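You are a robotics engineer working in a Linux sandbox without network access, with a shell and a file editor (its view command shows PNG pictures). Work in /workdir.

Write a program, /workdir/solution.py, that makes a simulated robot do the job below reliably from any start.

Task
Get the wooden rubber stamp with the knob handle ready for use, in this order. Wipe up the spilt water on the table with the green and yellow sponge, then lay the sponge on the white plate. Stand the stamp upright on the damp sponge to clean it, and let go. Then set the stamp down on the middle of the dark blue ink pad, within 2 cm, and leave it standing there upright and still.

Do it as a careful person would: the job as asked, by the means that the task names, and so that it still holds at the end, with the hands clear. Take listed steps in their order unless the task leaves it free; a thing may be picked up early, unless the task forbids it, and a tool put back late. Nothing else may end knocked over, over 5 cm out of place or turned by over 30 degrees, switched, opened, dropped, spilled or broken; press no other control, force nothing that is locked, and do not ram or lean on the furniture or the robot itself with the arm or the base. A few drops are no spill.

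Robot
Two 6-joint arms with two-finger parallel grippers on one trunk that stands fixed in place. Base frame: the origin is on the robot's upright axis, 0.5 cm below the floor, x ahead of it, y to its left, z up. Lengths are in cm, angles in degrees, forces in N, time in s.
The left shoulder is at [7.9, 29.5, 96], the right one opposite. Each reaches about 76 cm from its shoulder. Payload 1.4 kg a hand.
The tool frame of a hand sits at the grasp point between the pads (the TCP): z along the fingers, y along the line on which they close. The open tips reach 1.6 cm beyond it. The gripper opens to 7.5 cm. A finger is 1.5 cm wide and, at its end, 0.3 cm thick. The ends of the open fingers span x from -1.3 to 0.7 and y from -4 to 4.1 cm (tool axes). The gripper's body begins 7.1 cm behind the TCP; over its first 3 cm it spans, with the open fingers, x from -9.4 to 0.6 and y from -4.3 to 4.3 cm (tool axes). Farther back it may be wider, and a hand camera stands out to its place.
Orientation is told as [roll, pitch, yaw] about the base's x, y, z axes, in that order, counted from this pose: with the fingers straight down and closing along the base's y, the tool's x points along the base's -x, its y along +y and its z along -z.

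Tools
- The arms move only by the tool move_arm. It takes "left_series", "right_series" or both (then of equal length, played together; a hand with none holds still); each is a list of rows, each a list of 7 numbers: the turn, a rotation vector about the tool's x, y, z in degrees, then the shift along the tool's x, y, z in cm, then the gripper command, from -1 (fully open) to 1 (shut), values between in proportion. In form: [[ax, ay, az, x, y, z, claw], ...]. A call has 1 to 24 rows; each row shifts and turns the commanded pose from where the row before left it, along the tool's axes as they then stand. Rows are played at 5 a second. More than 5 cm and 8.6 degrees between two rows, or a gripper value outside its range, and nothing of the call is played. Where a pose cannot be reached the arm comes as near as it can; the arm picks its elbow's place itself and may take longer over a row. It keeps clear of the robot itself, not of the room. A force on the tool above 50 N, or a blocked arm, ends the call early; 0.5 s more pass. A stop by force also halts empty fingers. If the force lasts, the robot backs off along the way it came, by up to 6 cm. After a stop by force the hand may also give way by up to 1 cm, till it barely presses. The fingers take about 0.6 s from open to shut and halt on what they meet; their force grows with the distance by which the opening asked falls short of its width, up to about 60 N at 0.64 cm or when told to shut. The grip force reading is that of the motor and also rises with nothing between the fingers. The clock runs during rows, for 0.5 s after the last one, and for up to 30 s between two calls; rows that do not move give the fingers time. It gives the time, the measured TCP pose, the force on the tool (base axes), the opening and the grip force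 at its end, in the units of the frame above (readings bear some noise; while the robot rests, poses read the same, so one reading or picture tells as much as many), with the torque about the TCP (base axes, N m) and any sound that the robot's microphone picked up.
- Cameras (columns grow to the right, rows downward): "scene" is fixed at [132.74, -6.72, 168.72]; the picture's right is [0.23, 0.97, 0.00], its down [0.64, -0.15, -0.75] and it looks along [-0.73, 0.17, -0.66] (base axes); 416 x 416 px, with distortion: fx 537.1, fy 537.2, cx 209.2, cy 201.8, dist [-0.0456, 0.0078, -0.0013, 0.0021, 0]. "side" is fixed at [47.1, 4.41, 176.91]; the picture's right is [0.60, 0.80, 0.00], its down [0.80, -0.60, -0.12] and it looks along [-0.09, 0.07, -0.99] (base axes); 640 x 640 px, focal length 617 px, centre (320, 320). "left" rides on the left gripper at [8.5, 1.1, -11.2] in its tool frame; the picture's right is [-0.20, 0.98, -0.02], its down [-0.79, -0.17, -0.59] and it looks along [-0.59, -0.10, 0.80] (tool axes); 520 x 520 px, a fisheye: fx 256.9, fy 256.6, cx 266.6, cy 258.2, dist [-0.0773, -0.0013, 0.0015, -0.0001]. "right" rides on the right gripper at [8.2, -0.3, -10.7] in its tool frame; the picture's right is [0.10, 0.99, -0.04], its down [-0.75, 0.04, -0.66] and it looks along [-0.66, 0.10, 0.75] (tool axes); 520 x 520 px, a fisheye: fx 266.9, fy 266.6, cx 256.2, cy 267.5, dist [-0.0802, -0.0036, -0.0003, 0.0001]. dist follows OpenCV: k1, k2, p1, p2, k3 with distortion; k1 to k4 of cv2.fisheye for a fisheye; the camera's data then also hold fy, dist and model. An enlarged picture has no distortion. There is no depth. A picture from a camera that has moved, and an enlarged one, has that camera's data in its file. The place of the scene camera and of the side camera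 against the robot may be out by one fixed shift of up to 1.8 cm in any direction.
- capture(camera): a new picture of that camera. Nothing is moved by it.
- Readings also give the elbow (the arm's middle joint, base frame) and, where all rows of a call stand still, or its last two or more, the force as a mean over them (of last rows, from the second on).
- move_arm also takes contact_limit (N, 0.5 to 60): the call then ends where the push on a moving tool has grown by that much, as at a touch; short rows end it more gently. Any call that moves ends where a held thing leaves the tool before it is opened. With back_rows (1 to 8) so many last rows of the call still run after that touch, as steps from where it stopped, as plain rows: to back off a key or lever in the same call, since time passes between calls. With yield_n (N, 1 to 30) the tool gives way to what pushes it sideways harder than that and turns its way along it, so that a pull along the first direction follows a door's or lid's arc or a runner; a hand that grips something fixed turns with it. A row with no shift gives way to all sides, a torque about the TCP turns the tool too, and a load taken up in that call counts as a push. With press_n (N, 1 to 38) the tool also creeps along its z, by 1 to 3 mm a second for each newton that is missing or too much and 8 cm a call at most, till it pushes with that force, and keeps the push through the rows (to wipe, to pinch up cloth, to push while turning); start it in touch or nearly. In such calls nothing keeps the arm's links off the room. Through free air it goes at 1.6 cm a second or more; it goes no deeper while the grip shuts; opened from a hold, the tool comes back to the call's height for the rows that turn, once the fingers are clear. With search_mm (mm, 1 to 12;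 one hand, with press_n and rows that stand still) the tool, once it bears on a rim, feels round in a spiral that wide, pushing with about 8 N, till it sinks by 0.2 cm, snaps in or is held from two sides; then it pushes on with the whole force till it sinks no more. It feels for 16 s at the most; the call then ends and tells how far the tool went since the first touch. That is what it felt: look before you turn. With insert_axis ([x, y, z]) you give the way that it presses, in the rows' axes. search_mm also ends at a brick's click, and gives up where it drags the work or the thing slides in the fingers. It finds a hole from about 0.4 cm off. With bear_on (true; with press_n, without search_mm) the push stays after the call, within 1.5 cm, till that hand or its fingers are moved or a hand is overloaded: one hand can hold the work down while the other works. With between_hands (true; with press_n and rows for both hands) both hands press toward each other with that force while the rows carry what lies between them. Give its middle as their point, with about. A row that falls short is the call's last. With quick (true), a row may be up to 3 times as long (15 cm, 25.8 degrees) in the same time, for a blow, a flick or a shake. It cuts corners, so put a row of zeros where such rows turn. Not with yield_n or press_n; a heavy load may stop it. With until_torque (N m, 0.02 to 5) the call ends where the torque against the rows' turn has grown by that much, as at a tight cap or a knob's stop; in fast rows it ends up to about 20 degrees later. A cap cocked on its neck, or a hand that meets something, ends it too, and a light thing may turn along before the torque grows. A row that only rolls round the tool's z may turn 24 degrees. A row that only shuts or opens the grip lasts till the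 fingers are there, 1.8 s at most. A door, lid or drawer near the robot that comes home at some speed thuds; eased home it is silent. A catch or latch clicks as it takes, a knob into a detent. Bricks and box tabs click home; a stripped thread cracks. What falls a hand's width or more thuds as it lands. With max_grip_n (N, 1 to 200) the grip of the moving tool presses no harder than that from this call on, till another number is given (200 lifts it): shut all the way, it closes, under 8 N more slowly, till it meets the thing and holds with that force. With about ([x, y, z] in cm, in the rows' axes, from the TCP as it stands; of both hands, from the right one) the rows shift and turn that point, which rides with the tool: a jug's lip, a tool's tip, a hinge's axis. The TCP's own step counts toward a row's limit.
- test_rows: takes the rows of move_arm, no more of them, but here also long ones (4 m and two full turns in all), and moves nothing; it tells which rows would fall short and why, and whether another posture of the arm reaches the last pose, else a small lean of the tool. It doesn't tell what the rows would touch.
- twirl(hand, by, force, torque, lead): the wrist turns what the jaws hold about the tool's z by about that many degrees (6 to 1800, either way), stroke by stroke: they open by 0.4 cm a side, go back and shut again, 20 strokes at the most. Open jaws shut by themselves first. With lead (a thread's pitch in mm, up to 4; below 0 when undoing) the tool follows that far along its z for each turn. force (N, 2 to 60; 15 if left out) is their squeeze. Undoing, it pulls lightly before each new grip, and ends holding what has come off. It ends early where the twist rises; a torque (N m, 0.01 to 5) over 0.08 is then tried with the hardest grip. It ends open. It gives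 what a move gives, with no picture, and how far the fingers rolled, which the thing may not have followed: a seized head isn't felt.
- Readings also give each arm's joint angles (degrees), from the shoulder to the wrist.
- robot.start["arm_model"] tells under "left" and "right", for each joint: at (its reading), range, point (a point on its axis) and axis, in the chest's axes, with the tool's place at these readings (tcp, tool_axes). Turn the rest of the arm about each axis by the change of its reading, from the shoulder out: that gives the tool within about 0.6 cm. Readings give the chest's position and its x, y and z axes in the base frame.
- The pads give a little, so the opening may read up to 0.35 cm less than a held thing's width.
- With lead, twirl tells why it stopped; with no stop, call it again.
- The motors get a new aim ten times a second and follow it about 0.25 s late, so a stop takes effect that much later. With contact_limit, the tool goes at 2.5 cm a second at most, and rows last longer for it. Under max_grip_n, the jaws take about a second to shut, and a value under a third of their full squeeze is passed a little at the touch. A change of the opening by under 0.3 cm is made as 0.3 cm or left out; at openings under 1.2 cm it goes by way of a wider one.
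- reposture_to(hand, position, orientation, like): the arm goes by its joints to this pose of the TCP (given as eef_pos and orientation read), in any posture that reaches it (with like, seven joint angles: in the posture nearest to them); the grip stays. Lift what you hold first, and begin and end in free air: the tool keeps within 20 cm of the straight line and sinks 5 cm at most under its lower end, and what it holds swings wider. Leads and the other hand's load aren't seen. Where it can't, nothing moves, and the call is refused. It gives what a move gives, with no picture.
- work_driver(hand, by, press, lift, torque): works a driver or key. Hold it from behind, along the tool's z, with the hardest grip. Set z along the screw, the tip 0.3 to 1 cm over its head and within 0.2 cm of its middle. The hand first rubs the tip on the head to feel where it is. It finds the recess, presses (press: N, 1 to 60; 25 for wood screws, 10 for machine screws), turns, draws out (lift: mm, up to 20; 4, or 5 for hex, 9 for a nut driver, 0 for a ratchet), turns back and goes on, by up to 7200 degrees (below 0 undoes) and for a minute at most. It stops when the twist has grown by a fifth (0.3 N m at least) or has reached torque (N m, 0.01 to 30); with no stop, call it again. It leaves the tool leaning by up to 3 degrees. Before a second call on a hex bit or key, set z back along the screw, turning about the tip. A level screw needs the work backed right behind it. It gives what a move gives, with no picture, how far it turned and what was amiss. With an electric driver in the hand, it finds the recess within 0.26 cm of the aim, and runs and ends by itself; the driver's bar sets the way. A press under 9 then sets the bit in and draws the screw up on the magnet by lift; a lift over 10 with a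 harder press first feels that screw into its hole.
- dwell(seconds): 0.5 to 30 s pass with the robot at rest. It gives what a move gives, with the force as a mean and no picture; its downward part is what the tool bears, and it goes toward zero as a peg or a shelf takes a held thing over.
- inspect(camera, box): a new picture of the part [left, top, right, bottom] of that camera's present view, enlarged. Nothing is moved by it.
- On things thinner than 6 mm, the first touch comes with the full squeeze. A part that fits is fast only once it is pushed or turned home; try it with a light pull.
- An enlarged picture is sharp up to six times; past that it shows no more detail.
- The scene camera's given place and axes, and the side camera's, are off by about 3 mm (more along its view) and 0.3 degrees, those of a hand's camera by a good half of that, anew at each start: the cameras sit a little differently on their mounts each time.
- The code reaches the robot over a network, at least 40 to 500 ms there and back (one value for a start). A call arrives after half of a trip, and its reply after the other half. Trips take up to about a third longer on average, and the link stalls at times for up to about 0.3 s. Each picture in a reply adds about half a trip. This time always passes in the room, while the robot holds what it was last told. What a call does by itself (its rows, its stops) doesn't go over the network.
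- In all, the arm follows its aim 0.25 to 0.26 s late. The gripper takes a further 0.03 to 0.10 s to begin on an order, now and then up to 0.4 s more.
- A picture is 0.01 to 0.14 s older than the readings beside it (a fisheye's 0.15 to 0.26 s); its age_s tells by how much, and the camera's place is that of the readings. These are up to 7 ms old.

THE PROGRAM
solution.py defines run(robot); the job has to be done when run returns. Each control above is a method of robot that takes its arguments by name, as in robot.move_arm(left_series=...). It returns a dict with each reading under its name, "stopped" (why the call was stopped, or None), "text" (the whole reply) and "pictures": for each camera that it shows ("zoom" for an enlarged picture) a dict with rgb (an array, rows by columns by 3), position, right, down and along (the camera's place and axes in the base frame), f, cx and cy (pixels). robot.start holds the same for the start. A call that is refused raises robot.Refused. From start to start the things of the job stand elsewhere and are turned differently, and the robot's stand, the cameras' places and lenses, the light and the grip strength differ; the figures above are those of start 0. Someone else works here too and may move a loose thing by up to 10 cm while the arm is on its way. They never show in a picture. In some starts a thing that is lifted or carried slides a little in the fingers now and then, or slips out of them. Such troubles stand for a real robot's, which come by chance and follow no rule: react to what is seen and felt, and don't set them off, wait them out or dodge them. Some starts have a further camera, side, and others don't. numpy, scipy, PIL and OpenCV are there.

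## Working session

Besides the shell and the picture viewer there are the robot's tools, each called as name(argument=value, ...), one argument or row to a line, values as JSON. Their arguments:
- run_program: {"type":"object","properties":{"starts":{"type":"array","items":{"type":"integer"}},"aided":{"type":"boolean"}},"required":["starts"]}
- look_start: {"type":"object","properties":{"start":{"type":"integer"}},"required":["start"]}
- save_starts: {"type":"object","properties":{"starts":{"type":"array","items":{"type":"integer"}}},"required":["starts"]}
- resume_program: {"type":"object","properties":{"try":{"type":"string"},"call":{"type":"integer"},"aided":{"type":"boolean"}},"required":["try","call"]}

Start 0 reads:
clock: 0.0
left_eef_pos: [33.02, 21.95, 98.39]
left_orientation: [0.0, -0.7, -0.1]
left_force: [0.2, 0.9, -1.0]
left_torque: [-0.03, -0.03, -0.04]
left_opening: 7.49
left_finger_force: 0.1
left_joint angles: [14.5, 10.7, 0.0, 91.8, 76.7, 90.2, 14.4]
left_elbow: [12.71, 28.31, 121.91]
right_eef_pos: [26.39, -8.01, 101.83]
right_orientation: [0.5, -1.0, 0.2]
right_force: [-0.5, -0.1, -0.7]
right_torque: [0.0, 0.03, -0.01]
right_opening: 7.49
right_finger_force: 0.0
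right_joint angles: [41.8, 12.7, 0.0, 81.5, 84.7, 90.3, 41.6]
right_elbow: [11.79, -24.79, 121.81]
chest position: [0.02, -0.01, 96.0]
chest axes: [[1.0, 0.0, 0.0], [0.0, 1.0, 0.0], [0.0, 0.0, 1.0]]
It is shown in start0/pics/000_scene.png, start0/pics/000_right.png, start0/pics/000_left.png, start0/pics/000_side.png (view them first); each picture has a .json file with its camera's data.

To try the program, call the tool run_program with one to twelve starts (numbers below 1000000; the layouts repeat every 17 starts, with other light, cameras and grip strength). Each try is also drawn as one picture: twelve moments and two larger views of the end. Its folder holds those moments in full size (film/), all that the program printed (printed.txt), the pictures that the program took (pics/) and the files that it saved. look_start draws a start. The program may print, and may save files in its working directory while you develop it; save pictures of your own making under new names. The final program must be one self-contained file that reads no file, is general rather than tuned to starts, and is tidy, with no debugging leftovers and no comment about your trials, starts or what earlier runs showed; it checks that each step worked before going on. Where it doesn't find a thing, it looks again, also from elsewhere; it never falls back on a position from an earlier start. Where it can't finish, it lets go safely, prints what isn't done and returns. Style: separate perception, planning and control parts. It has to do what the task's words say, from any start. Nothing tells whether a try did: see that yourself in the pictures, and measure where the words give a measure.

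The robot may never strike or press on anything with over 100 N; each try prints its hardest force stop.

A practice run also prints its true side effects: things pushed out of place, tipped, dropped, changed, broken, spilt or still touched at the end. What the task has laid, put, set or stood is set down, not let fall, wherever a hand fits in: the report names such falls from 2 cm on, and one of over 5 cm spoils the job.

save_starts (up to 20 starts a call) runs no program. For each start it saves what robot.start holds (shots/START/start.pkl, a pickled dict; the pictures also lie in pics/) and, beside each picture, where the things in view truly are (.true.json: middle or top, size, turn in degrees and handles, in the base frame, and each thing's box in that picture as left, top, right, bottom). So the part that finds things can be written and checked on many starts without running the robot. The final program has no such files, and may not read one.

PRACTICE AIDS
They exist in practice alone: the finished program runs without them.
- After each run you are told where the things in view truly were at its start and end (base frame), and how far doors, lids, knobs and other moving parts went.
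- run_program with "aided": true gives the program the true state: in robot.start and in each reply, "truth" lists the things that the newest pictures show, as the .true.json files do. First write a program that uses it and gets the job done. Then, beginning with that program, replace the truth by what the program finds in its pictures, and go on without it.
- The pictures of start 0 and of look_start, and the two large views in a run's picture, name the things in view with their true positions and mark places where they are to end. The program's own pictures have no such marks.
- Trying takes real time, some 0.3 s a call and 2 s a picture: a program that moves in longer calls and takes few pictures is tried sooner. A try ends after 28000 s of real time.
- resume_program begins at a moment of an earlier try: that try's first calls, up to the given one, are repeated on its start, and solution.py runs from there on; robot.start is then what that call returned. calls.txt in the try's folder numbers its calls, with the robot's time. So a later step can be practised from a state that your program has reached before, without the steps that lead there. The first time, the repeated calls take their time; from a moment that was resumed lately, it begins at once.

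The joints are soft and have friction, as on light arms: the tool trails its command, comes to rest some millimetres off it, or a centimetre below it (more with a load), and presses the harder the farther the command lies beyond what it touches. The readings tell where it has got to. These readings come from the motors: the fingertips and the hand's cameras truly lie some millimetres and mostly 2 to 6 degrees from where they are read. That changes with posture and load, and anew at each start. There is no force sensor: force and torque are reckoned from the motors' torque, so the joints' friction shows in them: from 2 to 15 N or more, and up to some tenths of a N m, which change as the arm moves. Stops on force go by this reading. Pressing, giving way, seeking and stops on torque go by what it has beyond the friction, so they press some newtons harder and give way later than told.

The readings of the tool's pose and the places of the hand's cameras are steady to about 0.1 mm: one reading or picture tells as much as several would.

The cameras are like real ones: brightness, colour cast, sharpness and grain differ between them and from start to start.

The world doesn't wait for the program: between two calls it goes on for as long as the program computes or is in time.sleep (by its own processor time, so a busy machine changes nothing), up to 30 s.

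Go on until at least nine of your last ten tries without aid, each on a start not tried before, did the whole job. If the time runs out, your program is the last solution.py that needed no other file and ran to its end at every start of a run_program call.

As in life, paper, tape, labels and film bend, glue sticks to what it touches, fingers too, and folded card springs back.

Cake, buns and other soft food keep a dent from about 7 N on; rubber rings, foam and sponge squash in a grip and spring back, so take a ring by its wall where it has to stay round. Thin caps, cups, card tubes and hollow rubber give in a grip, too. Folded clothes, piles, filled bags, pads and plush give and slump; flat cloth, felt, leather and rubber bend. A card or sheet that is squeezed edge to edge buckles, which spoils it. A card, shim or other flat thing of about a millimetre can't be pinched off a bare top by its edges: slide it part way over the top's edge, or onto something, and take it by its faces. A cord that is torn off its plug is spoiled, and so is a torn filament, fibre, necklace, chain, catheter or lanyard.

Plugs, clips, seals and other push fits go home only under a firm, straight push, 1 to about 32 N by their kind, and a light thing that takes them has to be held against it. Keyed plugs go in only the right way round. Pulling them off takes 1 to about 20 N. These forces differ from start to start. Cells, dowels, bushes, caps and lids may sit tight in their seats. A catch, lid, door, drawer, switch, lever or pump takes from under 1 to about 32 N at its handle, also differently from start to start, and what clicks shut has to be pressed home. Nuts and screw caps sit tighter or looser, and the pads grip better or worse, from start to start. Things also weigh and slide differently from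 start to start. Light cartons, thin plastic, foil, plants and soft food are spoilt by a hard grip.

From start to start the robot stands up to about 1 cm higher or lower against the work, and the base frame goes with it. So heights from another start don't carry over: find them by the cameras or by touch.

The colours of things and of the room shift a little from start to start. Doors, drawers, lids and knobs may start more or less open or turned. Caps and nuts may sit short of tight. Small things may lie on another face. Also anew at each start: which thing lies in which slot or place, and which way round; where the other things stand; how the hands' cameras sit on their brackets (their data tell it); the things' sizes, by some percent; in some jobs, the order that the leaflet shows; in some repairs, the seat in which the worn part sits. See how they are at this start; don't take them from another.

```bash
cd /workdir; ls -laR . | head -50; for f in start0/pics/*.json; do echo $f; cat $f; echo; done; nproc; python3 -c "import cv2, scipy, numpy; print(cv2.__version__, scipy.__version__, numpy.__version__)"
```

```text
.:
total 16
drwxr-xr-x  4 agent agent 4096 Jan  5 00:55 .
drwxr-xr-x 22 root  root  4096 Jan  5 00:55 ..
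drwxr-xr-x  2 agent agent 4096 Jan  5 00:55 pics
drwxr-xr-x  3 agent agent 4096 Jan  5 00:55 start0

./pics:
total 8
drwxr-xr-x 2 agent agent 4096 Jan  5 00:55 .
drwxr-xr-x 4 agent agent 4096 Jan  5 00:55 ..

./start0:
total 12
drwxr-xr-x 3 agent agent 4096 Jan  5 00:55 .
drwxr-xr-x 4 agent agent 4096 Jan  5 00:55 ..
drwxr-xr-x 2 agent agent 4096 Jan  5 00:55 pics

./start0/pics:
total 1544
drwxr-xr-x 2 agent agent   4096 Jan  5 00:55 .
drwxr-xr-x 3 agent agent   4096 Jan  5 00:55 ..
-rw-r--r-- 1 agent agent    275 Jan  1  1970 000_left.json
-rw-r--r-- 1 agent agent 386756 Jan  1  1970 000_left.png
-rw-r--r-- 1 agent agent    273 Jan  1  1970 000_right.json
-rw-r--r-- 1 agent agent 338640 Jan  1  1970 000_right.png
-rw-r--r-- 1 agent agent    270 Jan  1  1970 000_scene.json
-rw-r--r-- 1 agent agent 225997 Jan  1  1970 000_scene.png
-rw-r--r-- 1 agent agent    192 Jan  1  1970 000_side.json
-rw-r--r-- 1 agent agent 594272 Jan  1  1970 000_side.png
start0/pics/000_left.json
{"position": [24.37, 23.02, 109.57], "right": [0.1989, 0.9797, 0.0273], "down": [0.7777, -0.1748, 0.6039], "along": [0.5964, -0.0989, -0.7966], "f": 256.9, "cx": 266.6, "cy": 258.2, "fy": 256.6, "dist": [-0.0773, -0.0013, 0.0015, -0.0001], "model": "fisheye", "age_s": 0.242}
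start0/pics/000_right.json
{"position": [18.14, -8.49, 112.42], "right": [-0.1027, 0.9934, 0.052], "down": [0.7335, 0.0404, 0.6785], "along": [0.6719, 0.1078, -0.7328], "f": 266.9, "cx": 256.2, "cy": 267.5, "fy": 266.6, "dist": [-0.0802, -0.0036, -0.0003, 0.0001], "model": "fisheye", "age_s": 0.167}
start0/pics/000_scene.json
{"position": [132.74, -6.72, 168.72], "right": [0.2267, 0.974, 0.0], "down": [0.6444, -0.15, -0.7498], "along": [-0.7303, 0.17, -0.6617], "f": 537.1, "cx": 209.2, "cy": 201.8, "fy": 537.2, "dist": [-0.0456, 0.0078, -0.0013, 0.0021, 0], "model": "radial", "age_s": 0.033}
start0/pics/000_side.json
{"position": [47.1, 4.41, 176.91], "right": [0.5995, 0.8003, 0.0], "down": [0.795, -0.5955, -0.1153], "along": [-0.0922, 0.0691, -0.9933], "f": 617.2, "cx": 320.0, "cy": 320.0, "age_s": 0.037}
2
4.12.0 1.16.1 2.3.5
```

View /workdir/start0/pics/000_scene.png

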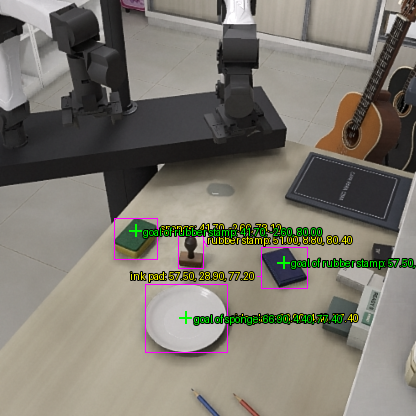

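View /workdir/start0/pics/000_right.png

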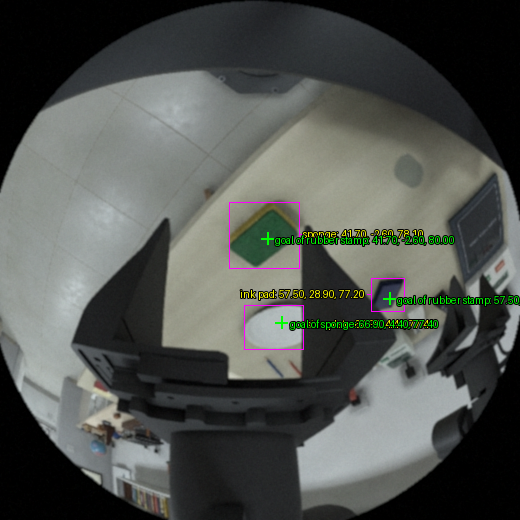

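View /workdir/start0/pics/000_left.png

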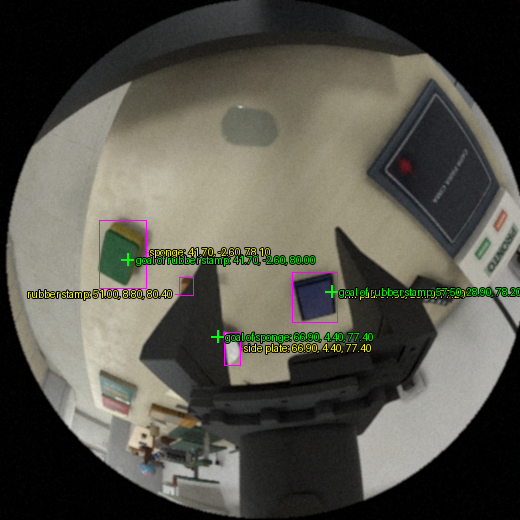

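View /workdir/start0/pics/000_side.png

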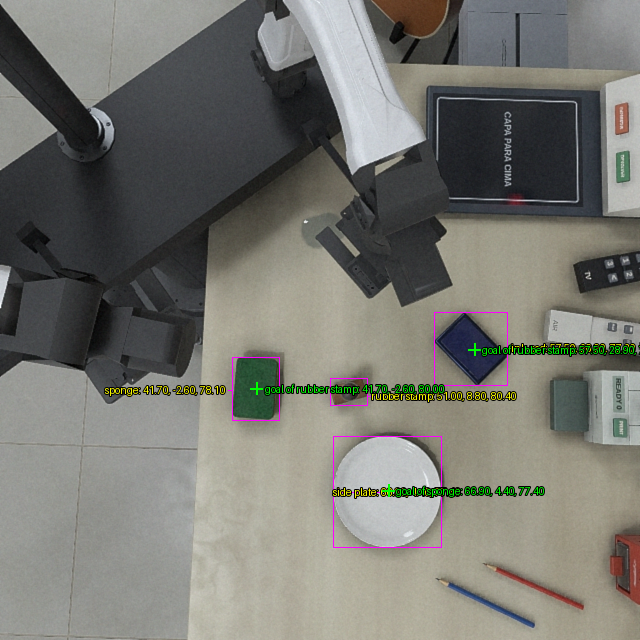

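save_starts(
  starts=[0,1,2,3,4,5,6,7,8,9,10,11,12,13,14,15,16,17,18,19],
)

```text
shots/0: start.pkl, pics/000_scene.true.json, pics/000_right.true.json, pics/000_left.true.json, pics/000_side.true.json
shots/1: start.pkl, pics/000_scene.true.json, pics/000_right.true.json, pics/000_left.true.json, pics/000_side.true.json
shots/2: start.pkl, pics/000_scene.true.json, pics/000_right.true.json, pics/000_left.true.json, pics/000_side.true.json
shots/3: start.pkl, pics/000_scene.true.json, pics/000_right.true.json, pics/000_left.true.json, pics/000_side.true.json
shots/4: start.pkl, pics/000_scene.true.json, pics/000_right.true.json, pics/000_left.true.json, pics/000_side.true.json
shots/5: start.pkl, pics/000_scene.true.json, pics/000_right.true.json, pics/000_left.true.json, pics/000_side.true.json
shots/6: start.pkl, pics/000_scene.true.json, pics/000_right.true.json, pics/000_left.true.json, pics/000_side.true.json
shots/7: start.pkl, pics/000_scene.true.json, pics/000_right.true.json, pics/000_left.true.json, pics/000_side.true.json
shots/8: start.pkl, pics/000_scene.true.json, pics/000_right.true.json, pics/000_left.true.json, pics/000_side.true.json
shots/9: start.pkl, pics/000_scene.true.json, pics/000_right.true.json, pics/000_left.true.json, pics/000_side.true.json
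shots/10: start.pkl, pics/000_scene.true.json, pics/000_right.true.json, pics/000_left.true.json, pics/000_side.true.json
shots/11: start.pkl, pics/000_scene.true.json, pics/000_right.true.json, pics/000_left.true.json, pics/000_side.true.json
shots/12: start.pkl, pics/000_scene.true.json, pics/000_right.true.json, pics/000_left.true.json, pics/000_side.true.json
shots/13: start.pkl, pics/000_scene.true.json, pics/000_right.true.json, pics/000_left.true.json, pics/000_side.true.json
shots/14: start.pkl, pics/000_scene.true.json, pics/000_right.true.json, pics/000_left.true.json, pics/000_side.true.json
shots/15: start.pkl, pics/000_scene.true.json, pics/000_right.true.json, pics/000_left.true.json, pics/000_side.true.json
shots/16: start.pkl, pics/000_scene.true.json, pics/000_right.true.json, pics/000_left.true.json, pics/000_side.true.json
shots/17: start.pkl, pics/000_scene.true.json, pics/000_right.true.json, pics/000_left.true.json, pics/000_side.true.json
shots/18: start.pkl, pics/000_scene.true.json, pics/000_right.true.json, pics/000_left.true.json, pics/000_side.true.json
shots/19: start.pkl, pics/000_scene.true.json, pics/000_right.true.json, pics/000_left.true.json, pics/000_side.true.json
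```

```bash
cd /workdir; ls shots/0 shots/0/pics; cat shots/0/pics/000_scene.true.json; echo; python3 -c "
import pickle,pprint
s=pickle.load(open('shots/0/start.pkl','rb'))
for k,v in s.items():
    if k=='pictures':
        for c,p in v.items(): print(c,{a:(b.shape if a=='rgb' else b) for a,b in p.items()})
    else: print(k, repr(v))
"
```

```text
shots/0:
pics
start.pkl

shots/0/pics:
000_left.json
000_left.png
000_left.true.json
000_right.json
000_right.png
000_right.true.json
000_scene.json
000_scene.png
000_scene.true.json
000_side.json
000_side.png
000_side.true.json
{"time_s": 0.0, "things": [{"name": "sponge", "centre": [41.7, -2.6, 78.1], "corners": [[36.4, -1.9, 79.4], [43.2, -7.8, 76.8], [47.1, -3.3, 79.4], [40.4, 2.6, 78.2]], "top_z": 79.7, "box": [114, 218, 157, 259]}, {"name": "side plate", "centre": [66.9, 4.4, 77.4], "size": [16.9, 16.7, 1.9], "yaw": 18.0, "tilt": 0, "foot_top_z": [76.5, 78.4], "box": [145, 284, 227, 352]}, {"name": "rubber stamp", "centre": [51.0, 8.8, 80.4], "size": [5.4, 3.0, 7.9], "yaw": 69.0, "tilt": 0, "foot_top_z": [76.5, 84.4], "box": [178, 236, 203, 268]}, {"name": "ink pad", "centre": [57.5, 28.9, 77.2], "size": [10.0, 7.0, 1.4], "yaw": -173.0, "tilt": 0, "foot_top_z": [76.5, 77.9], "box": [261, 247, 307, 288]}]}
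stopped None
text 'clock: 0.0\nleft_eef_pos: [33.02, 21.95, 98.39]\nleft_orientation: [0.0, -0.7, -0.1]\nleft_force: [0.2, 0.9, -1.0]\nleft_torque: [-0.03, -0.03, -0.04]\nleft_opening: 7.49\nleft_finger_force: 0.1\nleft_joint angles: [14.5, 10.7, 0.0, 91.8, 76.7, 90.2, 14.4]\nleft_elbow: [12.71, 28.31, 121.91]\nright_eef_pos: [26.39, -8.01, 101.83]\nright_orientation: [0.5, -1.0, 0.2]\nright_force: [-0.5, -0.1, -0.7]\nright_torque: [0.0, 0.03, -0.01]\nright_opening: 7.49\nright_finger_force: 0.0\nright_joint angles: [41.8, 12.7, 0.0, 81.5, 84.7, 90.3, 41.6]\nright_elbow: [11.79, -24.79, 121.81]\nchest position: [0.02, -0.01, 96.0]\nchest axes: [[1.0, 0.0, 0.0], [0.0, 1.0, 0.0], [0.0, 0.0, 1.0]]'
clock 0.0
left_eef_pos [33.02, 21.95, 98.39]
left_orientation [0.0, -0.7, -0.1]
left_force [0.2, 0.9, -1.0]
left_torque [-0.03, -0.03, -0.04]
left_opening 7.49
left_finger_force 0.1
left_joint angles [14.5, 10.7, 0.0, 91.8, 76.7, 90.2, 14.4]
left_elbow [12.71, 28.31, 121.91]
right_eef_pos [26.39, -8.01, 101.83]
right_orientation [0.5, -1.0, 0.2]
right_force [-0.5, -0.1, -0.7]
right_torque [0.0, 0.03, -0.01]
right_opening 7.49
right_finger_force 0.0
right_joint angles [41.8, 12.7, 0.0, 81.5, 84.7, 90.3, 41.6]
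right_elbow [11.79, -24.79, 121.81]
chest position [0.02, -0.01, 96.0]
chest axes [[1.0, 0.0, 0.0], [0.0, 1.0, 0.0], [0.0, 0.0, 1.0]]
scene {'position': array([132.74,  -6.72, 168.72]), 'right': array([0.2267, 0.974 , 0.    ]), 'down': array([ 0.6444, -0.15  , -0.7498]), 'along': array([-0.7303,  0.17  , -0.6617]), 'f': 537.1, 'cx': 209.2, 'cy': 201.8, 'fy': 537.2, 'dist': array([-0.0456,  0.0078, -0.0013,  0.0021,  0.    ]), 'model': 'radial', 'age_s': 0.033, 'rgb': (416, 416, 3)}
right {'position': array([ 18.14,  -8.49, 112.42]), 'right': array([-0.1027,  0.9934,  0.052 ]), 'down': array([0.7335, 0.0404, 0.6785]), 'along': array([ 0.6719,  0.1078, -0.7328]), 'f': 266.9, 'cx': 256.2, 'cy': 267.5, 'fy': 266.6, 'dist': array([-0.0802, -0.0036, -0.0003,  0.0001]), 'model': 'fisheye', 'age_s': 0.167, 'rgb': (520, 520, 3)}
left {'position': array([ 24.37,  23.02, 109.57]), 'right': array([0.1989, 0.9797, 0.0273]), 'down': array([ 0.7777, -0.1748,  0.6039]), 'along': array([ 0.5964, -0.0989, -0.7966]), 'f': 256.9, 'cx': 266.6, 'cy': 258.2, 'fy': 256.6, 'dist': array([-0.0773, -0.0013,  0.0015, -0.0001]), 'model': 'fisheye', 'age_s': 0.242, 'rgb': (520, 520, 3)}
side {'position': array([ 47.1 ,   4.41, 176.91]), 'right': array([0.5995, 0.8003, 0.    ]), 'down': array([ 0.795 , -0.5955, -0.1153]), 'along': array([-0.0922,  0.0691, -0.9933]), 'f': 617.2, 'cx': 320.0, 'cy': 320.0, 'age_s': 0.037, 'rgb': (640, 640, 3)}
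arm_model {'left': {'at': [14.47, 10.74, 0.0, 91.85, 76.72, 90.15, 14.36], 'range': [[-148.0, 173.0], [-88.0, 118.0], [0.0, 0.0], [2.0, 175.0], [-88.0, 88.0], [2.0, 178.0], [-118.0, 118.0]], 'point': [[6.0, 30.0, -4.09], [7.94, 29.5, 0.0], [7.94, 29.5, 0.0], [12.7, 28.27, 25.94], [37.12, 21.97, 26.45], [41.03, 20.96, 19.1], [37.25, 21.95, 15.52]], 'axis': [[0.0, 0.0, -1.0], [0.2498, 0.9683, 0.0], [0.0, 0.0, 0.0], [0.2498, 0.9683, 0.0], [0.2498, 0.9683, 0.0], [0.9682, -0.2498, 0.0121], [-0.0124, 0.0005, 0.9999]], 'slides': [False, False, False, False, False, False, False], 'tcp': [33.01, 21.95, 2.37], 'tool_axes': [[-0.9999, 0.0019, -0.0124], [0.0019, 1.0, -0.0004], [0.0124, -0.0005, -0.9999]]}, 'right': {'at': [41.79, 12.71, 0.0, 81.5, 84.67, 90.33, 41.61], 'range': [[-148.0, 173.0], [-88.0, 118.0], [0.0, 0.0], [2.0, 175.0], [-88.0, 88.0], [2.0, 178.0], [-118.0, 118.0]], 'point': [[6.0, -30.0, -4.09], [7.49, -28.67, 0.0], [7.49, -28.67, 0.0], [11.82, -24.79, 25.75], [30.37, -8.22, 29.94], [33.42, -5.49, 22.61], [30.54, -8.09, 19.01]], 'axis': [[0.0, 0.0, 1.0], [-0.6664, 0.7456, 0.0], [0.0, 0.0, 0.0], [-0.6664, 0.7456, 0.0], [-0.6664, 0.7456, 0.0], [-0.7454, -0.6663, -0.0194], [0.0183, 0.0087, -0.9998]], 'slides': [False, False, False, False, False, False, False], 'tcp': [26.38, -7.99, 5.83], 'tool_axes': [[-0.9998, -0.0031, -0.0183], [-0.0032, 1.0, 0.0086], [0.0183, 0.0087, -0.9998]]}}
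```

```bash
cd /workdir; python3 -c "
import pickle,json,numpy as np,cv2
ims=[];ims2=[]
for i in range(20):
    s=pickle.load(open(f'shots/{i}/start.pkl','rb'))
    print(i,list(s['pictures']),s['pictures']['scene']['position'],s['pictures']['scene']['f'],s['pictures']['scene']['rgb'].shape,s['pictures']['side']['position'],s['pictures']['side']['f'],s['left_eef_pos'],s['right_eef_pos'],s['chest position'])
    t={}
    for c in ['scene','side','left','right']:
        d=json.load(open(f'shots/{i}/pics/000_{c}.true.json'))
        for o in (d if isinstance(d,list) else d['things']): t.setdefault(o['name'],o)
    for n,o in t.items(): print('    ',{k:v for k,v in o.items() if k!='box'})
    im=cv2.resize(s['pictures']['scene']['rgb'][:,:,::-1],(416,416)).copy(); cv2.putText(im,str(i),(5,25),0,1,(0,0,255),2); ims.append(im)
    im=cv2.resize(s['pictures']['side']['rgb'][:,:,::-1],(480,480)).copy(); cv2.putText(im,str(i),(5,25),0,1,(0,0,255),2); ims2.append(im)
cv2.imwrite('pics/sceneA.png',np.vstack([np.hstack(ims[r*3:r*3+3]) for r in range(3)]))
cv2.imwrite('pics/sceneB.png',np.vstack([np.hstack(ims[9+r*3:9+r*3+3]) for r in range(3)]))
cv2.imwrite('pics/sideA.png',np.vstack([np.hstack(ims2[r*3:r*3+3]) for r in range(3)]))
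cv2.imwrite('pics/sideB.png',np.vstack([np.hstack(ims2[9+r*3:9+r*3+3]) for r in range(3)]))
"
```

```text
0 ['scene', 'right', 'left', 'side'] [132.74  -6.72 168.72] 537.1 (416, 416, 3) [ 47.1    4.41 176.91] 617.2 [33.02, 21.95, 98.39] [26.39, -8.01, 101.83] [0.02, -0.01, 96.0]
     {'name': 'sponge', 'centre': [41.7, -2.6, 78.1], 'corners': [[36.4, -1.9, 79.4], [43.2, -7.8, 76.8], [47.1, -3.3, 79.4], [40.4, 2.6, 78.2]], 'top_z': 79.7}
     {'name': 'side plate', 'centre': [66.9, 4.4, 77.4], 'size': [16.9, 16.7, 1.9], 'yaw': 18.0, 'tilt': 0, 'foot_top_z': [76.5, 78.4]}
     {'name': 'rubber stamp', 'centre': [51.0, 8.8, 80.4], 'size': [5.4, 3.0, 7.9], 'yaw': 69.0, 'tilt': 0, 'foot_top_z': [76.5, 84.4]}
     {'name': 'ink pad', 'centre': [57.5, 28.9, 77.2], 'size': [10.0, 7.0, 1.4], 'yaw': -173.0, 'tilt': 0, 'foot_top_z': [76.5, 77.9]}
1 ['scene', 'right', 'left', 'side'] [ 89.14 -24.   160.89] 407.7 (416, 416, 3) [ 71.39  19.75 210.32] 879.2 [28.54, 17.41, 98.95] [26.16, -7.55, 97.82] [-0.0, 0.0, 96.01]
     {'name': 'sponge', 'centre': [35.5, 0.1, 77.0], 'corners': [[31.9, 4.1, 77.0], [30.4, -1.7, 78.2], [39.1, -3.9, 75.7], [40.6, 1.9, 78.2]], 'top_z': 78.5}
     {'name': 'side plate', 'centre': [57.6, -19.7, 76.3], 'size': [17.6, 17.4, 2.0], 'yaw': -49.0, 'tilt': 0, 'foot_top_z': [75.3, 77.3]}
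     {'name': 'rubber stamp', 'centre': [42.5, 26.2, 79.3], 'size': [5.4, 3.0, 7.9], 'yaw': 31.0, 'tilt': 0, 'foot_top_z': [75.3, 83.2]}
     {'name': 'ink pad', 'centre': [66.9, 22.6, 76.0], 'size': [10.0, 7.0, 1.4], 'yaw': 18.0, 'tilt': 0, 'foot_top_z': [75.3, 76.7]}
2 ['scene', 'right', 'left', 'side'] [103.6  -29.76 145.1 ] 467.9 (416, 416, 3) [ 58.06  10.37 176.73] 634.9 [33.02, 21.79, 95.06] [26.64, -6.13, 98.94] [-0.0, 0.01, 96.02]
     {'name': 'sponge', 'centre': [29.1, 3.2, 77.0], 'corners': [[27.5, 8.4, 77.1], [23.8, 3.6, 78.3], [30.8, -1.9, 75.7], [34.5, 2.8, 78.3]], 'top_z': 78.6}
     {'name': 'side plate', 'centre': [58.6, -18.3, 76.3], 'size': [17.7, 17.5, 1.9], 'yaw': -65.0, 'tilt': 0, 'foot_top_z': [75.4, 77.3]}
     {'name': 'rubber stamp', 'centre': [55.5, 22.4, 79.3], 'size': [5.4, 3.0, 7.9], 'yaw': 35.0, 'tilt': 0, 'foot_top_z': [75.4, 83.3]}
     {'name': 'ink pad', 'centre': [71.1, 12.0, 76.1], 'size': [10.0, 7.0, 1.4], 'yaw': 53.0, 'tilt': 0, 'foot_top_z': [75.4, 76.8]}
3 ['scene', 'right', 'left', 'side'] [ 17.01 -47.37 160.78] 356.2 (416, 416, 3) [ 53.91  -0.65 175.23] 594.2 [31.84, 23.34, 96.06] [28.51, -42.53, 95.88] [-0.02, -0.01, 96.01]
     {'name': 'sponge', 'centre': [37.7, 0.9, 78.0], 'corners': [[35.2, 5.7, 79.3], [32.3, 0.5, 79.3], [40.2, -3.8, 76.7], [43.1, 1.4, 79.3]], 'top_z': 79.5}
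     {'name': 'side plate', 'centre': [57.6, -13.3, 77.3], 'size': [17.4, 17.1, 1.9], 'yaw': 8.0, 'tilt': 0, 'foot_top_z': [76.4, 78.3]}
     {'name': 'rubber stamp', 'centre': [49.8, 28.7, 80.3], 'size': [5.4, 3.0, 7.9], 'yaw': 63.0, 'tilt': 0, 'foot_top_z': [76.4, 84.3]}
     {'name': 'ink pad', 'centre': [62.6, 11.8, 77.1], 'size': [10.0, 7.0, 1.4], 'yaw': -86.0, 'tilt': 0, 'foot_top_z': [76.4, 77.8]}
     {'name': 'pedestal pen drawer', 'centre': [43.7, 32.2, 55.1], 'handles': [[29.9, 19.0, 63.4]], 'moves': 'slides', 'axis': [-0.72, -0.69, 0.0], 'now': 3.67, 'shut_open': [0.0, 38.0]}
4 ['scene', 'right', 'left', 'side'] [124.4  -30.88 176.8 ] 537.1 (416, 416, 3) [ 58.49 -16.45 173.75] 599.1 [32.95, 21.51, 97.9] [26.87, -5.1, 94.88] [-0.0, 0.01, 95.99]
     {'name': 'sponge', 'centre': [45.7, 16.4, 76.7], 'corners': [[43.4, 21.2, 75.4], [40.3, 16.1, 76.8], [48.0, 11.5, 78.0], [51.1, 16.7, 76.8]], 'top_z': 78.3}
     {'name': 'side plate', 'centre': [60.7, -15.4, 76.1], 'size': [17.0, 16.7, 2.0], 'yaw': -128.0, 'tilt': 0, 'foot_top_z': [75.1, 77.1]}
     {'name': 'rubber stamp', 'centre': [56.0, 31.1, 79.1], 'size': [5.4, 3.0, 7.9], 'yaw': 25.0, 'tilt': 0, 'foot_top_z': [75.1, 83.0]}
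     {'name': 'ink pad', 'centre': [67.5, 3.6, 75.8], 'size': [10.0, 7.0, 1.4], 'yaw': -58.0, 'tilt': 0, 'foot_top_z': [75.1, 76.5]}
5 ['scene', 'right', 'left', 'side'] [ 57.52 -62.6  141.22] 412.4 (416, 416, 3) [ 33.7   15.87 176.09] 654.8 [32.53, 22.14, 95.16] [26.9, -2.49, 95.26] [0.0, -0.02, 95.99]
     {'name': 'sponge', 'centre': [31.7, 4.3, 77.1], 'corners': [[31.9, 9.7, 78.4], [26.6, 2.5, 77.2], [31.5, -1.0, 78.4], [36.7, 6.2, 75.8]], 'top_z': 78.7}
     {'name': 'side plate', 'centre': [58.3, -12.7, 76.5], 'size': [17.8, 17.6, 2.0], 'yaw': 172.0, 'tilt': 0, 'foot_top_z': [75.5, 77.5]}
     {'name': 'rubber stamp', 'centre': [56.3, 27.3, 79.4], 'size': [5.4, 3.0, 7.9], 'yaw': 43.0, 'tilt': 0, 'foot_top_z': [75.5, 83.4]}
     {'name': 'ink pad', 'centre': [57.5, 19.1, 76.2], 'size': [10.0, 7.0, 1.4], 'yaw': 35.0, 'tilt': 0, 'foot_top_z': [75.5, 76.9]}
6 ['scene', 'right', 'left', 'side'] [ 82.15 -55.46 144.02] 433.6 (416, 416, 3) [ 59.37   2.97 176.84] 714.7 [34.03, 19.89, 96.53] [26.58, -6.33, 96.57] [0.01, -0.0, 96.0]
     {'name': 'sponge', 'centre': [32.7, 8.0, 78.4], 'corners': [[31.0, 13.2, 77.1], [27.3, 8.5, 79.7], [34.3, 2.9, 78.5], [38.0, 7.5, 79.7]], 'top_z': 80.0}
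     {'name': 'side plate', 'centre': [47.8, -23.7, 77.8], 'size': [18.0, 17.7, 2.0], 'yaw': -91.0, 'tilt': 0, 'foot_top_z': [76.8, 78.7]}
     {'name': 'rubber stamp', 'centre': [45.9, 21.9, 80.7], 'size': [5.4, 3.0, 7.9], 'yaw': 23.0, 'tilt': 0, 'foot_top_z': [76.8, 84.7]}
     {'name': 'ink pad', 'centre': [59.7, -0.1, 77.5], 'size': [10.0, 7.0, 1.4], 'yaw': -129.0, 'tilt': 0, 'foot_top_z': [76.8, 78.2]}
     {'name': 'television remote back button', 'centre': [61.1, 42.6, 79.3], 'handles': [[61.1, 42.6, 79.6]], 'moves': 'slides', 'axis': [0.0, 0.0, -1.0], 'now': -0.0, 'shut_open': [0.0, 0.2]}
     {'name': 'television remote three button', 'centre': [59.6, 44.3, 79.3], 'handles': [[59.6, 44.3, 79.6]], 'moves': 'slides', 'axis': [0.0, 0.0, -1.0], 'now': -0.0, 'shut_open': [0.0, 0.2]}
     {'name': 'air conditioner remote turbo button', 'centre': [66.1, 36.2, 79.3], 'handles': [[66.1, 36.2, 79.6]], 'moves': 'slides', 'axis': [0.0, 0.0, -1.0], 'now': -0.0, 'shut_open': [0.0, 0.2]}
     {'name': 'air conditioner remote', 'centre': [65.2, 34.6, 78.0], 'size': [5.0, 17.0, 2.4], 'yaw': -69.0, 'tilt': 0, 'foot_top_z': [76.8, 79.2]}
     {'name': 'television remote two button', 'centre': [63.0, 44.3, 79.3], 'handles': [[63.0, 44.3, 79.6]], 'moves': 'slides', 'axis': [0.0, 0.0, -1.0], 'now': -0.0, 'shut_open': [0.0, 0.2]}
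     {'name': 'television remote one button', 'centre': [61.5, 46.0, 79.3], 'handles': [[61.5, 46.0, 79.6]], 'moves': 'slides', 'axis': [0.0, 0.0, -1.0], 'now': -0.0, 'shut_open': [0.0, 0.2]}
     {'name': 'loan scanner', 'centre': [42.3, 50.9, 94.0], 'size': [22.0, 39.0, 34.5], 'yaw': -49.0, 'tilt': 0, 'foot_top_z': [76.8, 111.3]}
     {'name': 'loan scanner return button', 'centre': [53.3, 55.3, 82.5], 'handles': [[53.2, 55.1, 82.7]], 'moves': 'slides', 'axis': [0.49, 0.43, -0.76], 'now': -0.0, 'shut_open': [0.0, 0.3]}
     {'name': 'television remote', 'centre': [63.2, 46.0, 78.0], 'size': [5.0, 17.0, 2.4], 'yaw': -49.0, 'tilt': 0, 'foot_top_z': [76.8, 79.2]}
7 ['scene', 'right', 'left', 'side'] [ 95.41 -38.63 139.81] 463.2 (416, 416, 3) [  6.82 -16.92 208.88] 879.2 [29.1, 16.44, 100.21] [31.29, -11.17, 96.66] [0.02, 0.0, 96.0]
     {'name': 'sponge', 'centre': [31.6, -8.0, 78.5], 'corners': [[28.8, -3.5, 78.6], [28.6, -12.4, 77.2], [34.5, -12.5, 78.6], [34.7, -3.6, 79.8]], 'top_z': 80.1}
     {'name': 'side plate', 'centre': [46.3, -20.6, 77.9], 'size': [17.6, 17.3, 2.0], 'yaw': -6.0, 'tilt': 0, 'foot_top_z': [76.9, 78.9]}
     {'name': 'rubber stamp', 'centre': [29.8, 9.1, 80.8], 'size': [5.4, 3.0, 7.9], 'yaw': 27.0, 'tilt': 0, 'foot_top_z': [76.9, 84.8]}
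     {'name': 'ink pad', 'centre': [52.2, 16.6, 77.6], 'size': [10.0, 7.0, 1.4], 'yaw': 121.0, 'tilt': 0, 'foot_top_z': [76.9, 78.3]}
8 ['scene', 'right', 'left', 'side'] [ 95.16 -13.3  144.95] 450.0 (416, 416, 3) [ 45.77   2.65 173.06] 713.7 [34.76, 18.42, 96.62] [31.9, -9.47, 96.64] [-0.0, 0.01, 96.0]
     {'name': 'sponge', 'centre': [32.3, 0.6, 78.5], 'corners': [[28.2, 4.0, 79.8], [30.7, -4.6, 77.2], [36.5, -2.9, 78.6], [33.9, 5.7, 79.8]], 'top_z': 80.0}
     {'name': 'side plate', 'centre': [47.0, -13.9, 77.8], 'size': [16.7, 16.4, 1.9], 'yaw': -129.0, 'tilt': 0, 'foot_top_z': [76.8, 78.8]}
     {'name': 'rubber stamp', 'centre': [50.3, 24.4, 80.8], 'size': [5.4, 3.0, 7.9], 'yaw': 57.0, 'tilt': 0, 'foot_top_z': [76.8, 84.7]}
     {'name': 'ink pad', 'centre': [57.0, 5.8, 77.5], 'size': [10.0, 7.0, 1.4], 'yaw': 120.0, 'tilt': 0, 'foot_top_z': [76.8, 78.2]}
     {'name': 'television remote back button', 'centre': [64.0, 46.9, 79.4], 'handles': [[64.0, 46.9, 79.6]], 'moves': 'slides', 'axis': [0.0, 0.0, -1.0], 'now': -0.0, 'shut_open': [0.0, 0.2]}
     {'name': 'television remote three button', 'centre': [62.4, 48.6, 79.4], 'handles': [[62.4, 48.6, 79.6]], 'moves': 'slides', 'axis': [0.0, 0.0, -1.0], 'now': -0.0, 'shut_open': [0.0, 0.2]}
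9 ['scene', 'right', 'left', 'side'] [ 69.34 -62.32 148.14] 413.5 (416, 416, 3) [ 65.91  11.47 176.72] 674.7 [30.46, 13.55, 95.86] [31.16, -11.63, 95.87] [0.01, -0.0, 95.99]
     {'name': 'sponge', 'centre': [45.1, 1.4, 77.7], 'corners': [[39.9, 2.7, 79.0], [45.9, -3.9, 77.8], [50.3, 0.1, 79.0], [44.3, 6.7, 76.4]], 'top_z': 79.3}
     {'name': 'side plate', 'centre': [58.8, -21.0, 77.1], 'size': [17.7, 17.5, 2.0], 'yaw': -180.0, 'tilt': 0, 'foot_top_z': [76.1, 78.1]}
     {'name': 'rubber stamp', 'centre': [47.9, 23.3, 80.1], 'size': [5.4, 3.0, 7.9], 'yaw': 33.0, 'tilt': 0, 'foot_top_z': [76.1, 84.0]}
     {'name': 'ink pad', 'centre': [63.3, 9.5, 76.8], 'size': [10.0, 7.0, 1.4], 'yaw': 179.0, 'tilt': 0, 'foot_top_z': [76.1, 77.5]}
10 ['scene', 'right', 'left', 'side'] [ 99.4  -30.4  141.87] 454.3 (416, 416, 3) [ 58.61 -28.47 206.67] 873.7 [28.58, 17.36, 101.14] [26.84, -6.74, 101.8] [-0.01, -0.02, 96.0]
     {'name': 'sponge', 'centre': [37.1, 5.7, 77.6], 'corners': [[31.7, 5.2, 76.3], [35.5, 0.6, 78.9], [42.5, 6.2, 77.7], [38.7, 10.9, 78.9]], 'top_z': 79.2}
     {'name': 'side plate', 'centre': [49.3, -19.9, 76.9], 'size': [17.3, 17.0, 1.9], 'yaw': 148.0, 'tilt': 0, 'foot_top_z': [76.0, 77.9]}
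     {'name': 'rubber stamp', 'centre': [41.7, 18.4, 79.9], 'size': [5.4, 3.0, 7.9], 'yaw': 23.0, 'tilt': 0, 'foot_top_z': [76.0, 83.9]}
     {'name': 'ink pad', 'centre': [57.9, 15.7, 76.7], 'size': [10.0, 7.0, 1.4], 'yaw': -66.0, 'tilt': 0, 'foot_top_z': [76.0, 77.4]}
11 ['scene', 'right', 'left', 'side'] [104.91 -30.87 132.76] 503.3 (416, 416, 3) [ 42.62  -4.51 177.74] 588.3 [36.38, 23.52, 95.62] [32.11, -8.96, 95.62] [0.0, -0.01, 96.0]
     {'name': 'sponge', 'centre': [33.4, -1.1, 77.5], 'corners': [[28.5, 1.2, 78.8], [33.2, -6.5, 76.2], [38.3, -3.3, 78.8], [33.6, 4.3, 77.5]], 'top_z': 79.0}
     {'name': 'side plate', 'centre': [56.3, -18.9, 76.8], 'size': [18.0, 17.7, 1.9], 'yaw': 143.0, 'tilt': 0, 'foot_top_z': [75.9, 77.8]}
     {'name': 'rubber stamp', 'centre': [47.1, 15.1, 79.8], 'size': [5.4, 3.0, 7.9], 'yaw': 28.0, 'tilt': 0, 'foot_top_z': [75.9, 83.8]}
     {'name': 'ink pad', 'centre': [52.3, 7.8, 76.6], 'size': [10.0, 7.0, 1.4], 'yaw': -74.0, 'tilt': 0, 'foot_top_z': [75.9, 77.3]}
     {'name': 'air conditioner remote turbo button', 'centre': [65.8, 42.5, 78.4], 'handles': [[65.8, 42.5, 78.7]], 'moves': 'slides', 'axis': [0.0, 0.0, -1.0], 'now': -0.0, 'shut_open': [0.0, 0.2]}
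     {'name': 'television remote three button', 'centre': [59.9, 49.8, 78.4], 'handles': [[59.9, 49.8, 78.7]], 'moves': 'slides', 'axis': [0.0, 0.0, -1.0], 'now': -0.0, 'shut_open': [0.0, 0.2]}
     {'name': 'air conditioner remote', 'centre': [65.2, 40.9, 77.1], 'size': [5.0, 17.0, 2.4], 'yaw': -61.0, 'tilt': 0, 'foot_top_z': [75.9, 78.3]}
     {'name': 'television remote back button', 'centre': [61.8, 48.4, 78.4], 'handles': [[61.8, 48.4, 78.7]], 'moves': 'slides', 'axis': [0.0, 0.0, -1.0], 'now': -0.0, 'shut_open': [0.0, 0.2]}
     {'name': 'loan scanner', 'centre': [40.0, 54.2, 93.1], 'size': [22.0, 39.0, 34.5], 'yaw': -47.0, 'tilt': 0, 'foot_top_z': [75.9, 110.4]}
     {'name': 'loan scanner return button', 'centre': [50.9, 58.9, 81.6], 'handles': [[50.8, 58.7, 81.8]], 'moves': 'slides', 'axis': [0.48, 0.44, -0.76], 'now': -0.0, 'shut_open': [0.0, 0.3]}
     {'name': 'air conditioner remote eco button', 'centre': [69.2, 41.8, 78.4], 'handles': [[69.2, 41.8, 78.7]], 'moves': 'slides', 'axis': [0.0, 0.0, -1.0], 'now': -0.0, 'shut_open': [0.0, 0.2]}
     {'name': 'air conditioner remote cooler button', 'centre': [68.1, 43.8, 78.4], 'handles': [[68.1, 43.8, 78.7]], 'moves': 'slides', 'axis': [0.0, 0.0, -1.0], 'now': -0.0, 'shut_open': [0.0, 0.2]}
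     {'name': 'television remote one button', 'centre': [61.5, 51.9, 78.4], 'handles': [[61.5, 51.9, 78.7]], 'moves': 'slides', 'axis': [0.0, 0.0, -1.0], 'now': -0.0, 'shut_open': [0.0, 0.2]}
     {'name': 'television remote two button', 'centre': [63.3, 50.5, 78.4], 'handles': [[63.3, 50.5, 78.7]], 'moves': 'slides', 'axis': [0.0, 0.0, -1.0], 'now': -0.0, 'shut_open': [0.0, 0.2]}
     {'name': 'label printer print button', 'centre': [77.3, 27.4, 83.1], 'handles': [[77.3, 27.4, 83.4]], 'moves': 'slides', 'axis': [0.0, 0.0, -1.0], 'now': -0.0, 'shut_open': [0.0, 0.3]}
     {'name': 'television remote softer button', 'centre': [63.0, 53.9, 78.4], 'handles': [[63.0, 53.9, 78.7]], 'moves': 'slides', 'axis': [0.0, 0.0, -1.0], 'now': -0.0, 'shut_open': [0.0, 0.2]}
12 ['scene', 'right', 'left', 'side'] [ 88.44 -54.1  184.1 ] 526.5 (416, 416, 3) [ 35.99   7.33 177.2 ] 599.8 [30.04, 29.83, 96.37] [26.83, -4.31, 96.49] [0.0, 0.01, 96.0]
     {'name': 'sponge', 'centre': [27.4, 7.8, 78.3], 'corners': [[26.9, 13.2, 78.4], [22.6, 5.4, 77.0], [27.8, 2.5, 78.4], [32.1, 10.3, 79.6]], 'top_z': 79.9}
     {'name': 'side plate', 'centre': [57.5, -11.9, 77.6], 'size': [17.3, 17.0, 1.8], 'yaw': -133.0, 'tilt': 0, 'foot_top_z': [76.7, 78.5]}
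     {'name': 'rubber stamp', 'centre': [42.5, 28.1, 80.6], 'size': [5.4, 3.0, 7.9], 'yaw': 50.0, 'tilt': 0, 'foot_top_z': [76.7, 84.6]}
     {'name': 'ink pad', 'centre': [55.6, 30.2, 77.4], 'size': [10.0, 7.0, 1.4], 'yaw': 32.0, 'tilt': 0, 'foot_top_z': [76.7, 78.1]}
     {'name': 'loan scanner', 'centre': [41.7, 59.2, 93.9], 'size': [22.0, 39.0, 34.5], 'yaw': -43.0, 'tilt': 0, 'foot_top_z': [76.7, 111.2]}
     {'name': 'loan scanner return button', 'centre': [52.2, 64.7, 82.4], 'handles': [[52.1, 64.6, 82.6]], 'moves': 'slides', 'axis': [0.44, 0.48, -0.76], 'now': -0.0, 'shut_open': [0.0, 0.3]}
     {'name': 'television remote three button', 'centre': [60.3, 56.6, 79.2], 'handles': [[60.3, 56.6, 79.5]], 'moves': 'slides', 'axis': [0.0, 0.0, -1.0], 'now': -0.0, 'shut_open': [0.0, 0.2]}
     {'name': 'television remote back button', 'centre': [62.1, 55.1, 79.2], 'handles': [[62.1, 55.1, 79.5]], 'moves': 'slides', 'axis': [0.0, 0.0, -1.0], 'now': -0.0, 'shut_open': [0.0, 0.2]}
13 ['scene', 'right', 'left', 'side'] [ 48.06 -56.7  148.96] 429.7 (416, 416, 3) [ 56.35   3.24 172.85] 788.9 [32.13, 23.04, 99.89] [26.76, -5.01, 100.62] [-0.01, 0.01, 95.99]
     {'name': 'sponge', 'centre': [38.6, 1.9, 77.9], 'corners': [[34.8, 5.8, 76.5], [33.5, -0.1, 77.9], [42.3, -2.0, 79.1], [43.6, 3.8, 77.9]], 'top_z': 79.4}
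     {'name': 'side plate', 'centre': [65.5, -11.9, 77.2], 'size': [16.9, 16.6, 2.0], 'yaw': -146.0, 'tilt': 0, 'foot_top_z': [76.2, 78.2]}
     {'name': 'rubber stamp', 'centre': [53.6, 21.2, 80.2], 'size': [5.4, 3.0, 7.9], 'yaw': 44.0, 'tilt': 0, 'foot_top_z': [76.2, 84.1]}
     {'name': 'ink pad', 'centre': [57.7, 7.2, 76.9], 'size': [10.0, 7.0, 1.4], 'yaw': -168.0, 'tilt': 0, 'foot_top_z': [76.2, 77.6]}
14 ['scene', 'right', 'left', 'side'] [ 82.33 -49.26 139.13] 453.1 (416, 416, 3) [ 47.66  -4.42 175.94] 614.1 [34.78, 18.99, 96.06] [31.97, -9.38, 95.96] [0.01, 0.02, 95.98]
     {'name': 'sponge', 'centre': [43.6, -1.9, 77.9], 'corners': [[43.2, 3.5, 79.2], [38.8, -4.3, 77.9], [44.0, -7.2, 79.2], [48.4, 0.5, 76.6]], 'top_z': 79.4}
     {'name': 'side plate', 'centre': [52.9, -17.2, 77.2], 'size': [17.0, 16.8, 1.9], 'yaw': 41.0, 'tilt': 0, 'foot_top_z': [76.3, 78.2]}
     {'name': 'rubber stamp', 'centre': [50.7, 6.4, 80.2], 'size': [5.4, 3.0, 7.9], 'yaw': 28.0, 'tilt': 0, 'foot_top_z': [76.3, 84.2]}
     {'name': 'ink pad', 'centre': [54.4, 15.4, 77.0], 'size': [10.0, 7.0, 1.4], 'yaw': -44.0, 'tilt': 0, 'foot_top_z': [76.3, 77.7]}
     {'name': 'television remote back button', 'centre': [61.2, 49.2, 78.8], 'handles': [[61.2, 49.2, 79.1]], 'moves': 'slides', 'axis': [0.0, 0.0, -1.0], 'now': -0.0, 'shut_open': [0.0, 0.2]}
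     {'name': 'television remote three button', 'centre': [59.6, 50.8, 78.8], 'handles': [[59.6, 50.8, 79.1]], 'moves': 'slides', 'axis': [0.0, 0.0, -1.0], 'now': -0.0, 'shut_open': [0.0, 0.2]}
15 ['scene', 'right', 'left', 'side'] [106.7   35.07 133.28] 544.3 (416, 416, 3) [ 47.32   8.13 178.08] 657.3 [34.45, 19.58, 94.94] [30.24, -14.1, 97.03] [-0.01, 0.01, 96.03]
     {'name': 'sponge', 'centre': [54.9, 8.7, 76.8], 'corners': [[59.9, 10.7, 76.9], [51.1, 12.6, 78.1], [49.8, 6.7, 76.9], [58.6, 4.8, 75.5]], 'top_z': 78.3}
     {'name': 'side plate', 'centre': [21.9, -6.8, 76.1], 'size': [16.8, 16.6, 1.9], 'yaw': 20.0, 'tilt': 0, 'foot_top_z': [75.2, 77.0]}
     {'name': 'rubber stamp', 'centre': [69.5, -9.0, 79.1], 'size': [5.4, 3.0, 7.9], 'yaw': -23.0, 'tilt': 0, 'foot_top_z': [75.2, 83.1]}
     {'name': 'ink pad', 'centre': [47.0, -17.4, 75.9], 'size': [10.0, 7.0, 1.4], 'yaw': 115.0, 'tilt': 0, 'foot_top_z': [75.2, 76.6]}
     {'name': 'pencil', 'centre': [47.2, -39.7, 75.5], 'size': [0.8, 0.7, 16.4], 'yaw': -132.0, 'tilt': 90, 'foot_top_z': [75.2, 75.8]}
     {'name': 'bookplate card', 'centre': [25.5, -47.4, 75.2], 'size': [10.0, 14.0, 0.1], 'yaw': -128.0, 'tilt': 0, 'foot_top_z': [75.2, 75.2]}
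16 ['scene', 'right', 'left', 'side'] [107.65   3.93 138.5 ] 477.2 (416, 416, 3) [ 46.71  -6.17 171.9 ] 621.2 [32.71, 21.94, 99.27] [26.56, -6.39, 96.18] [-0.01, -0.02, 96.01]
     {'name': 'sponge', 'centre': [37.5, 8.7, 78.1], 'corners': [[32.1, 9.0, 76.8], [35.2, 3.9, 79.4], [42.9, 8.5, 78.1], [39.8, 13.6, 79.4]], 'top_z': 79.6}
     {'name': 'side plate', 'centre': [51.2, -10.2, 77.4], 'size': [17.3, 17.0, 1.9], 'yaw': 38.0, 'tilt': 0, 'foot_top_z': [76.4, 78.4]}
     {'name': 'rubber stamp', 'centre': [51.6, 25.6, 80.4], 'size': [5.4, 3.0, 7.9], 'yaw': 33.0, 'tilt': 0, 'foot_top_z': [76.4, 84.3]}
     {'name': 'ink pad', 'centre': [63.5, 17.4, 77.1], 'size': [10.0, 7.0, 1.4], 'yaw': -154.0, 'tilt': 0, 'foot_top_z': [76.4, 77.8]}
17 ['scene', 'right', 'left', 'side'] [102.17 -23.38 141.49] 449.4 (416, 416, 3) [ 61.77  -9.98 208.86] 878.4 [32.64, 22.5, 96.23] [32.09, -9.17, 96.21] [-0.01, 0.02, 96.0]
     {'name': 'sponge', 'centre': [41.7, -2.6, 78.1], 'corners': [[36.4, -1.9, 79.4], [43.2, -7.8, 76.8], [47.1, -3.3, 79.4], [40.4, 2.6, 78.2]], 'top_z': 79.7}
     {'name': 'side plate', 'centre': [66.9, 4.4, 77.4], 'size': [16.9, 16.7, 1.9], 'yaw': 18.0, 'tilt': 0, 'foot_top_z': [76.5, 78.4]}
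     {'name': 'rubber stamp', 'centre': [51.0, 8.8, 80.4], 'size': [5.4, 3.0, 7.9], 'yaw': 69.0, 'tilt': 0, 'foot_top_z': [76.5, 84.4]}
     {'name': 'ink pad', 'centre': [57.4, 28.9, 77.2], 'size': [10.0, 7.0, 1.4], 'yaw': -173.0, 'tilt': 0, 'foot_top_z': [76.5, 77.9]}
18 ['scene', 'right', 'left', 'side'] [ 98.29  11.78 164.51] 463.8 (416, 416, 3) [ 63.81 -27.59 213.94] 879.2 [32.15, 22.8, 98.43] [36.25, -46.96, 94.99] [0.02, 0.01, 95.99]
     {'name': 'sponge', 'centre': [35.5, 0.1, 77.0], 'corners': [[31.9, 4.1, 77.0], [30.4, -1.7, 78.2], [39.1, -3.9, 75.7], [40.6, 1.9, 78.2]], 'top_z': 78.5}
     {'name': 'side plate', 'centre': [57.6, -19.7, 76.3], 'size': [17.6, 17.4, 2.0], 'yaw': -49.0, 'tilt': 0, 'foot_top_z': [75.3, 77.3]}
     {'name': 'rubber stamp', 'centre': [42.5, 26.2, 79.3], 'size': [5.4, 3.0, 7.9], 'yaw': 31.0, 'tilt': 0, 'foot_top_z': [75.3, 83.2]}
     {'name': 'ink pad', 'centre': [66.9, 22.6, 76.0], 'size': [10.0, 7.0, 1.4], 'yaw': 18.0, 'tilt': 0, 'foot_top_z': [75.3, 76.7]}
19 ['scene', 'right', 'left', 'side'] [ 78.89 -53.75 146.57] 401.2 (416, 416, 3) [ 12.61 -10.8  170.77] 598.6 [33.19, 21.56, 97.41] [26.64, -6.19, 98.79] [-0.01, -0.02, 96.01]
     {'name': 'sponge', 'centre': [29.1, 3.2, 77.0], 'corners': [[27.5, 8.4, 77.1], [23.8, 3.6, 78.3], [30.8, -1.9, 75.7], [34.5, 2.8, 78.3]], 'top_z': 78.6}
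     {'name': 'side plate', 'centre': [58.6, -18.3, 76.3], 'size': [17.7, 17.5, 1.9], 'yaw': -65.0, 'tilt': 0, 'foot_top_z': [75.4, 77.3]}
     {'name': 'rubber stamp', 'centre': [55.5, 22.4, 79.3], 'size': [5.4, 3.0, 7.9], 'yaw': 35.0, 'tilt': 0, 'foot_top_z': [75.4, 83.3]}
     {'name': 'ink pad', 'centre': [71.1, 12.0, 76.1], 'size': [10.0, 7.0, 1.4], 'yaw': 53.0, 'tilt': 0, 'foot_top_z': [75.4, 76.8]}
```

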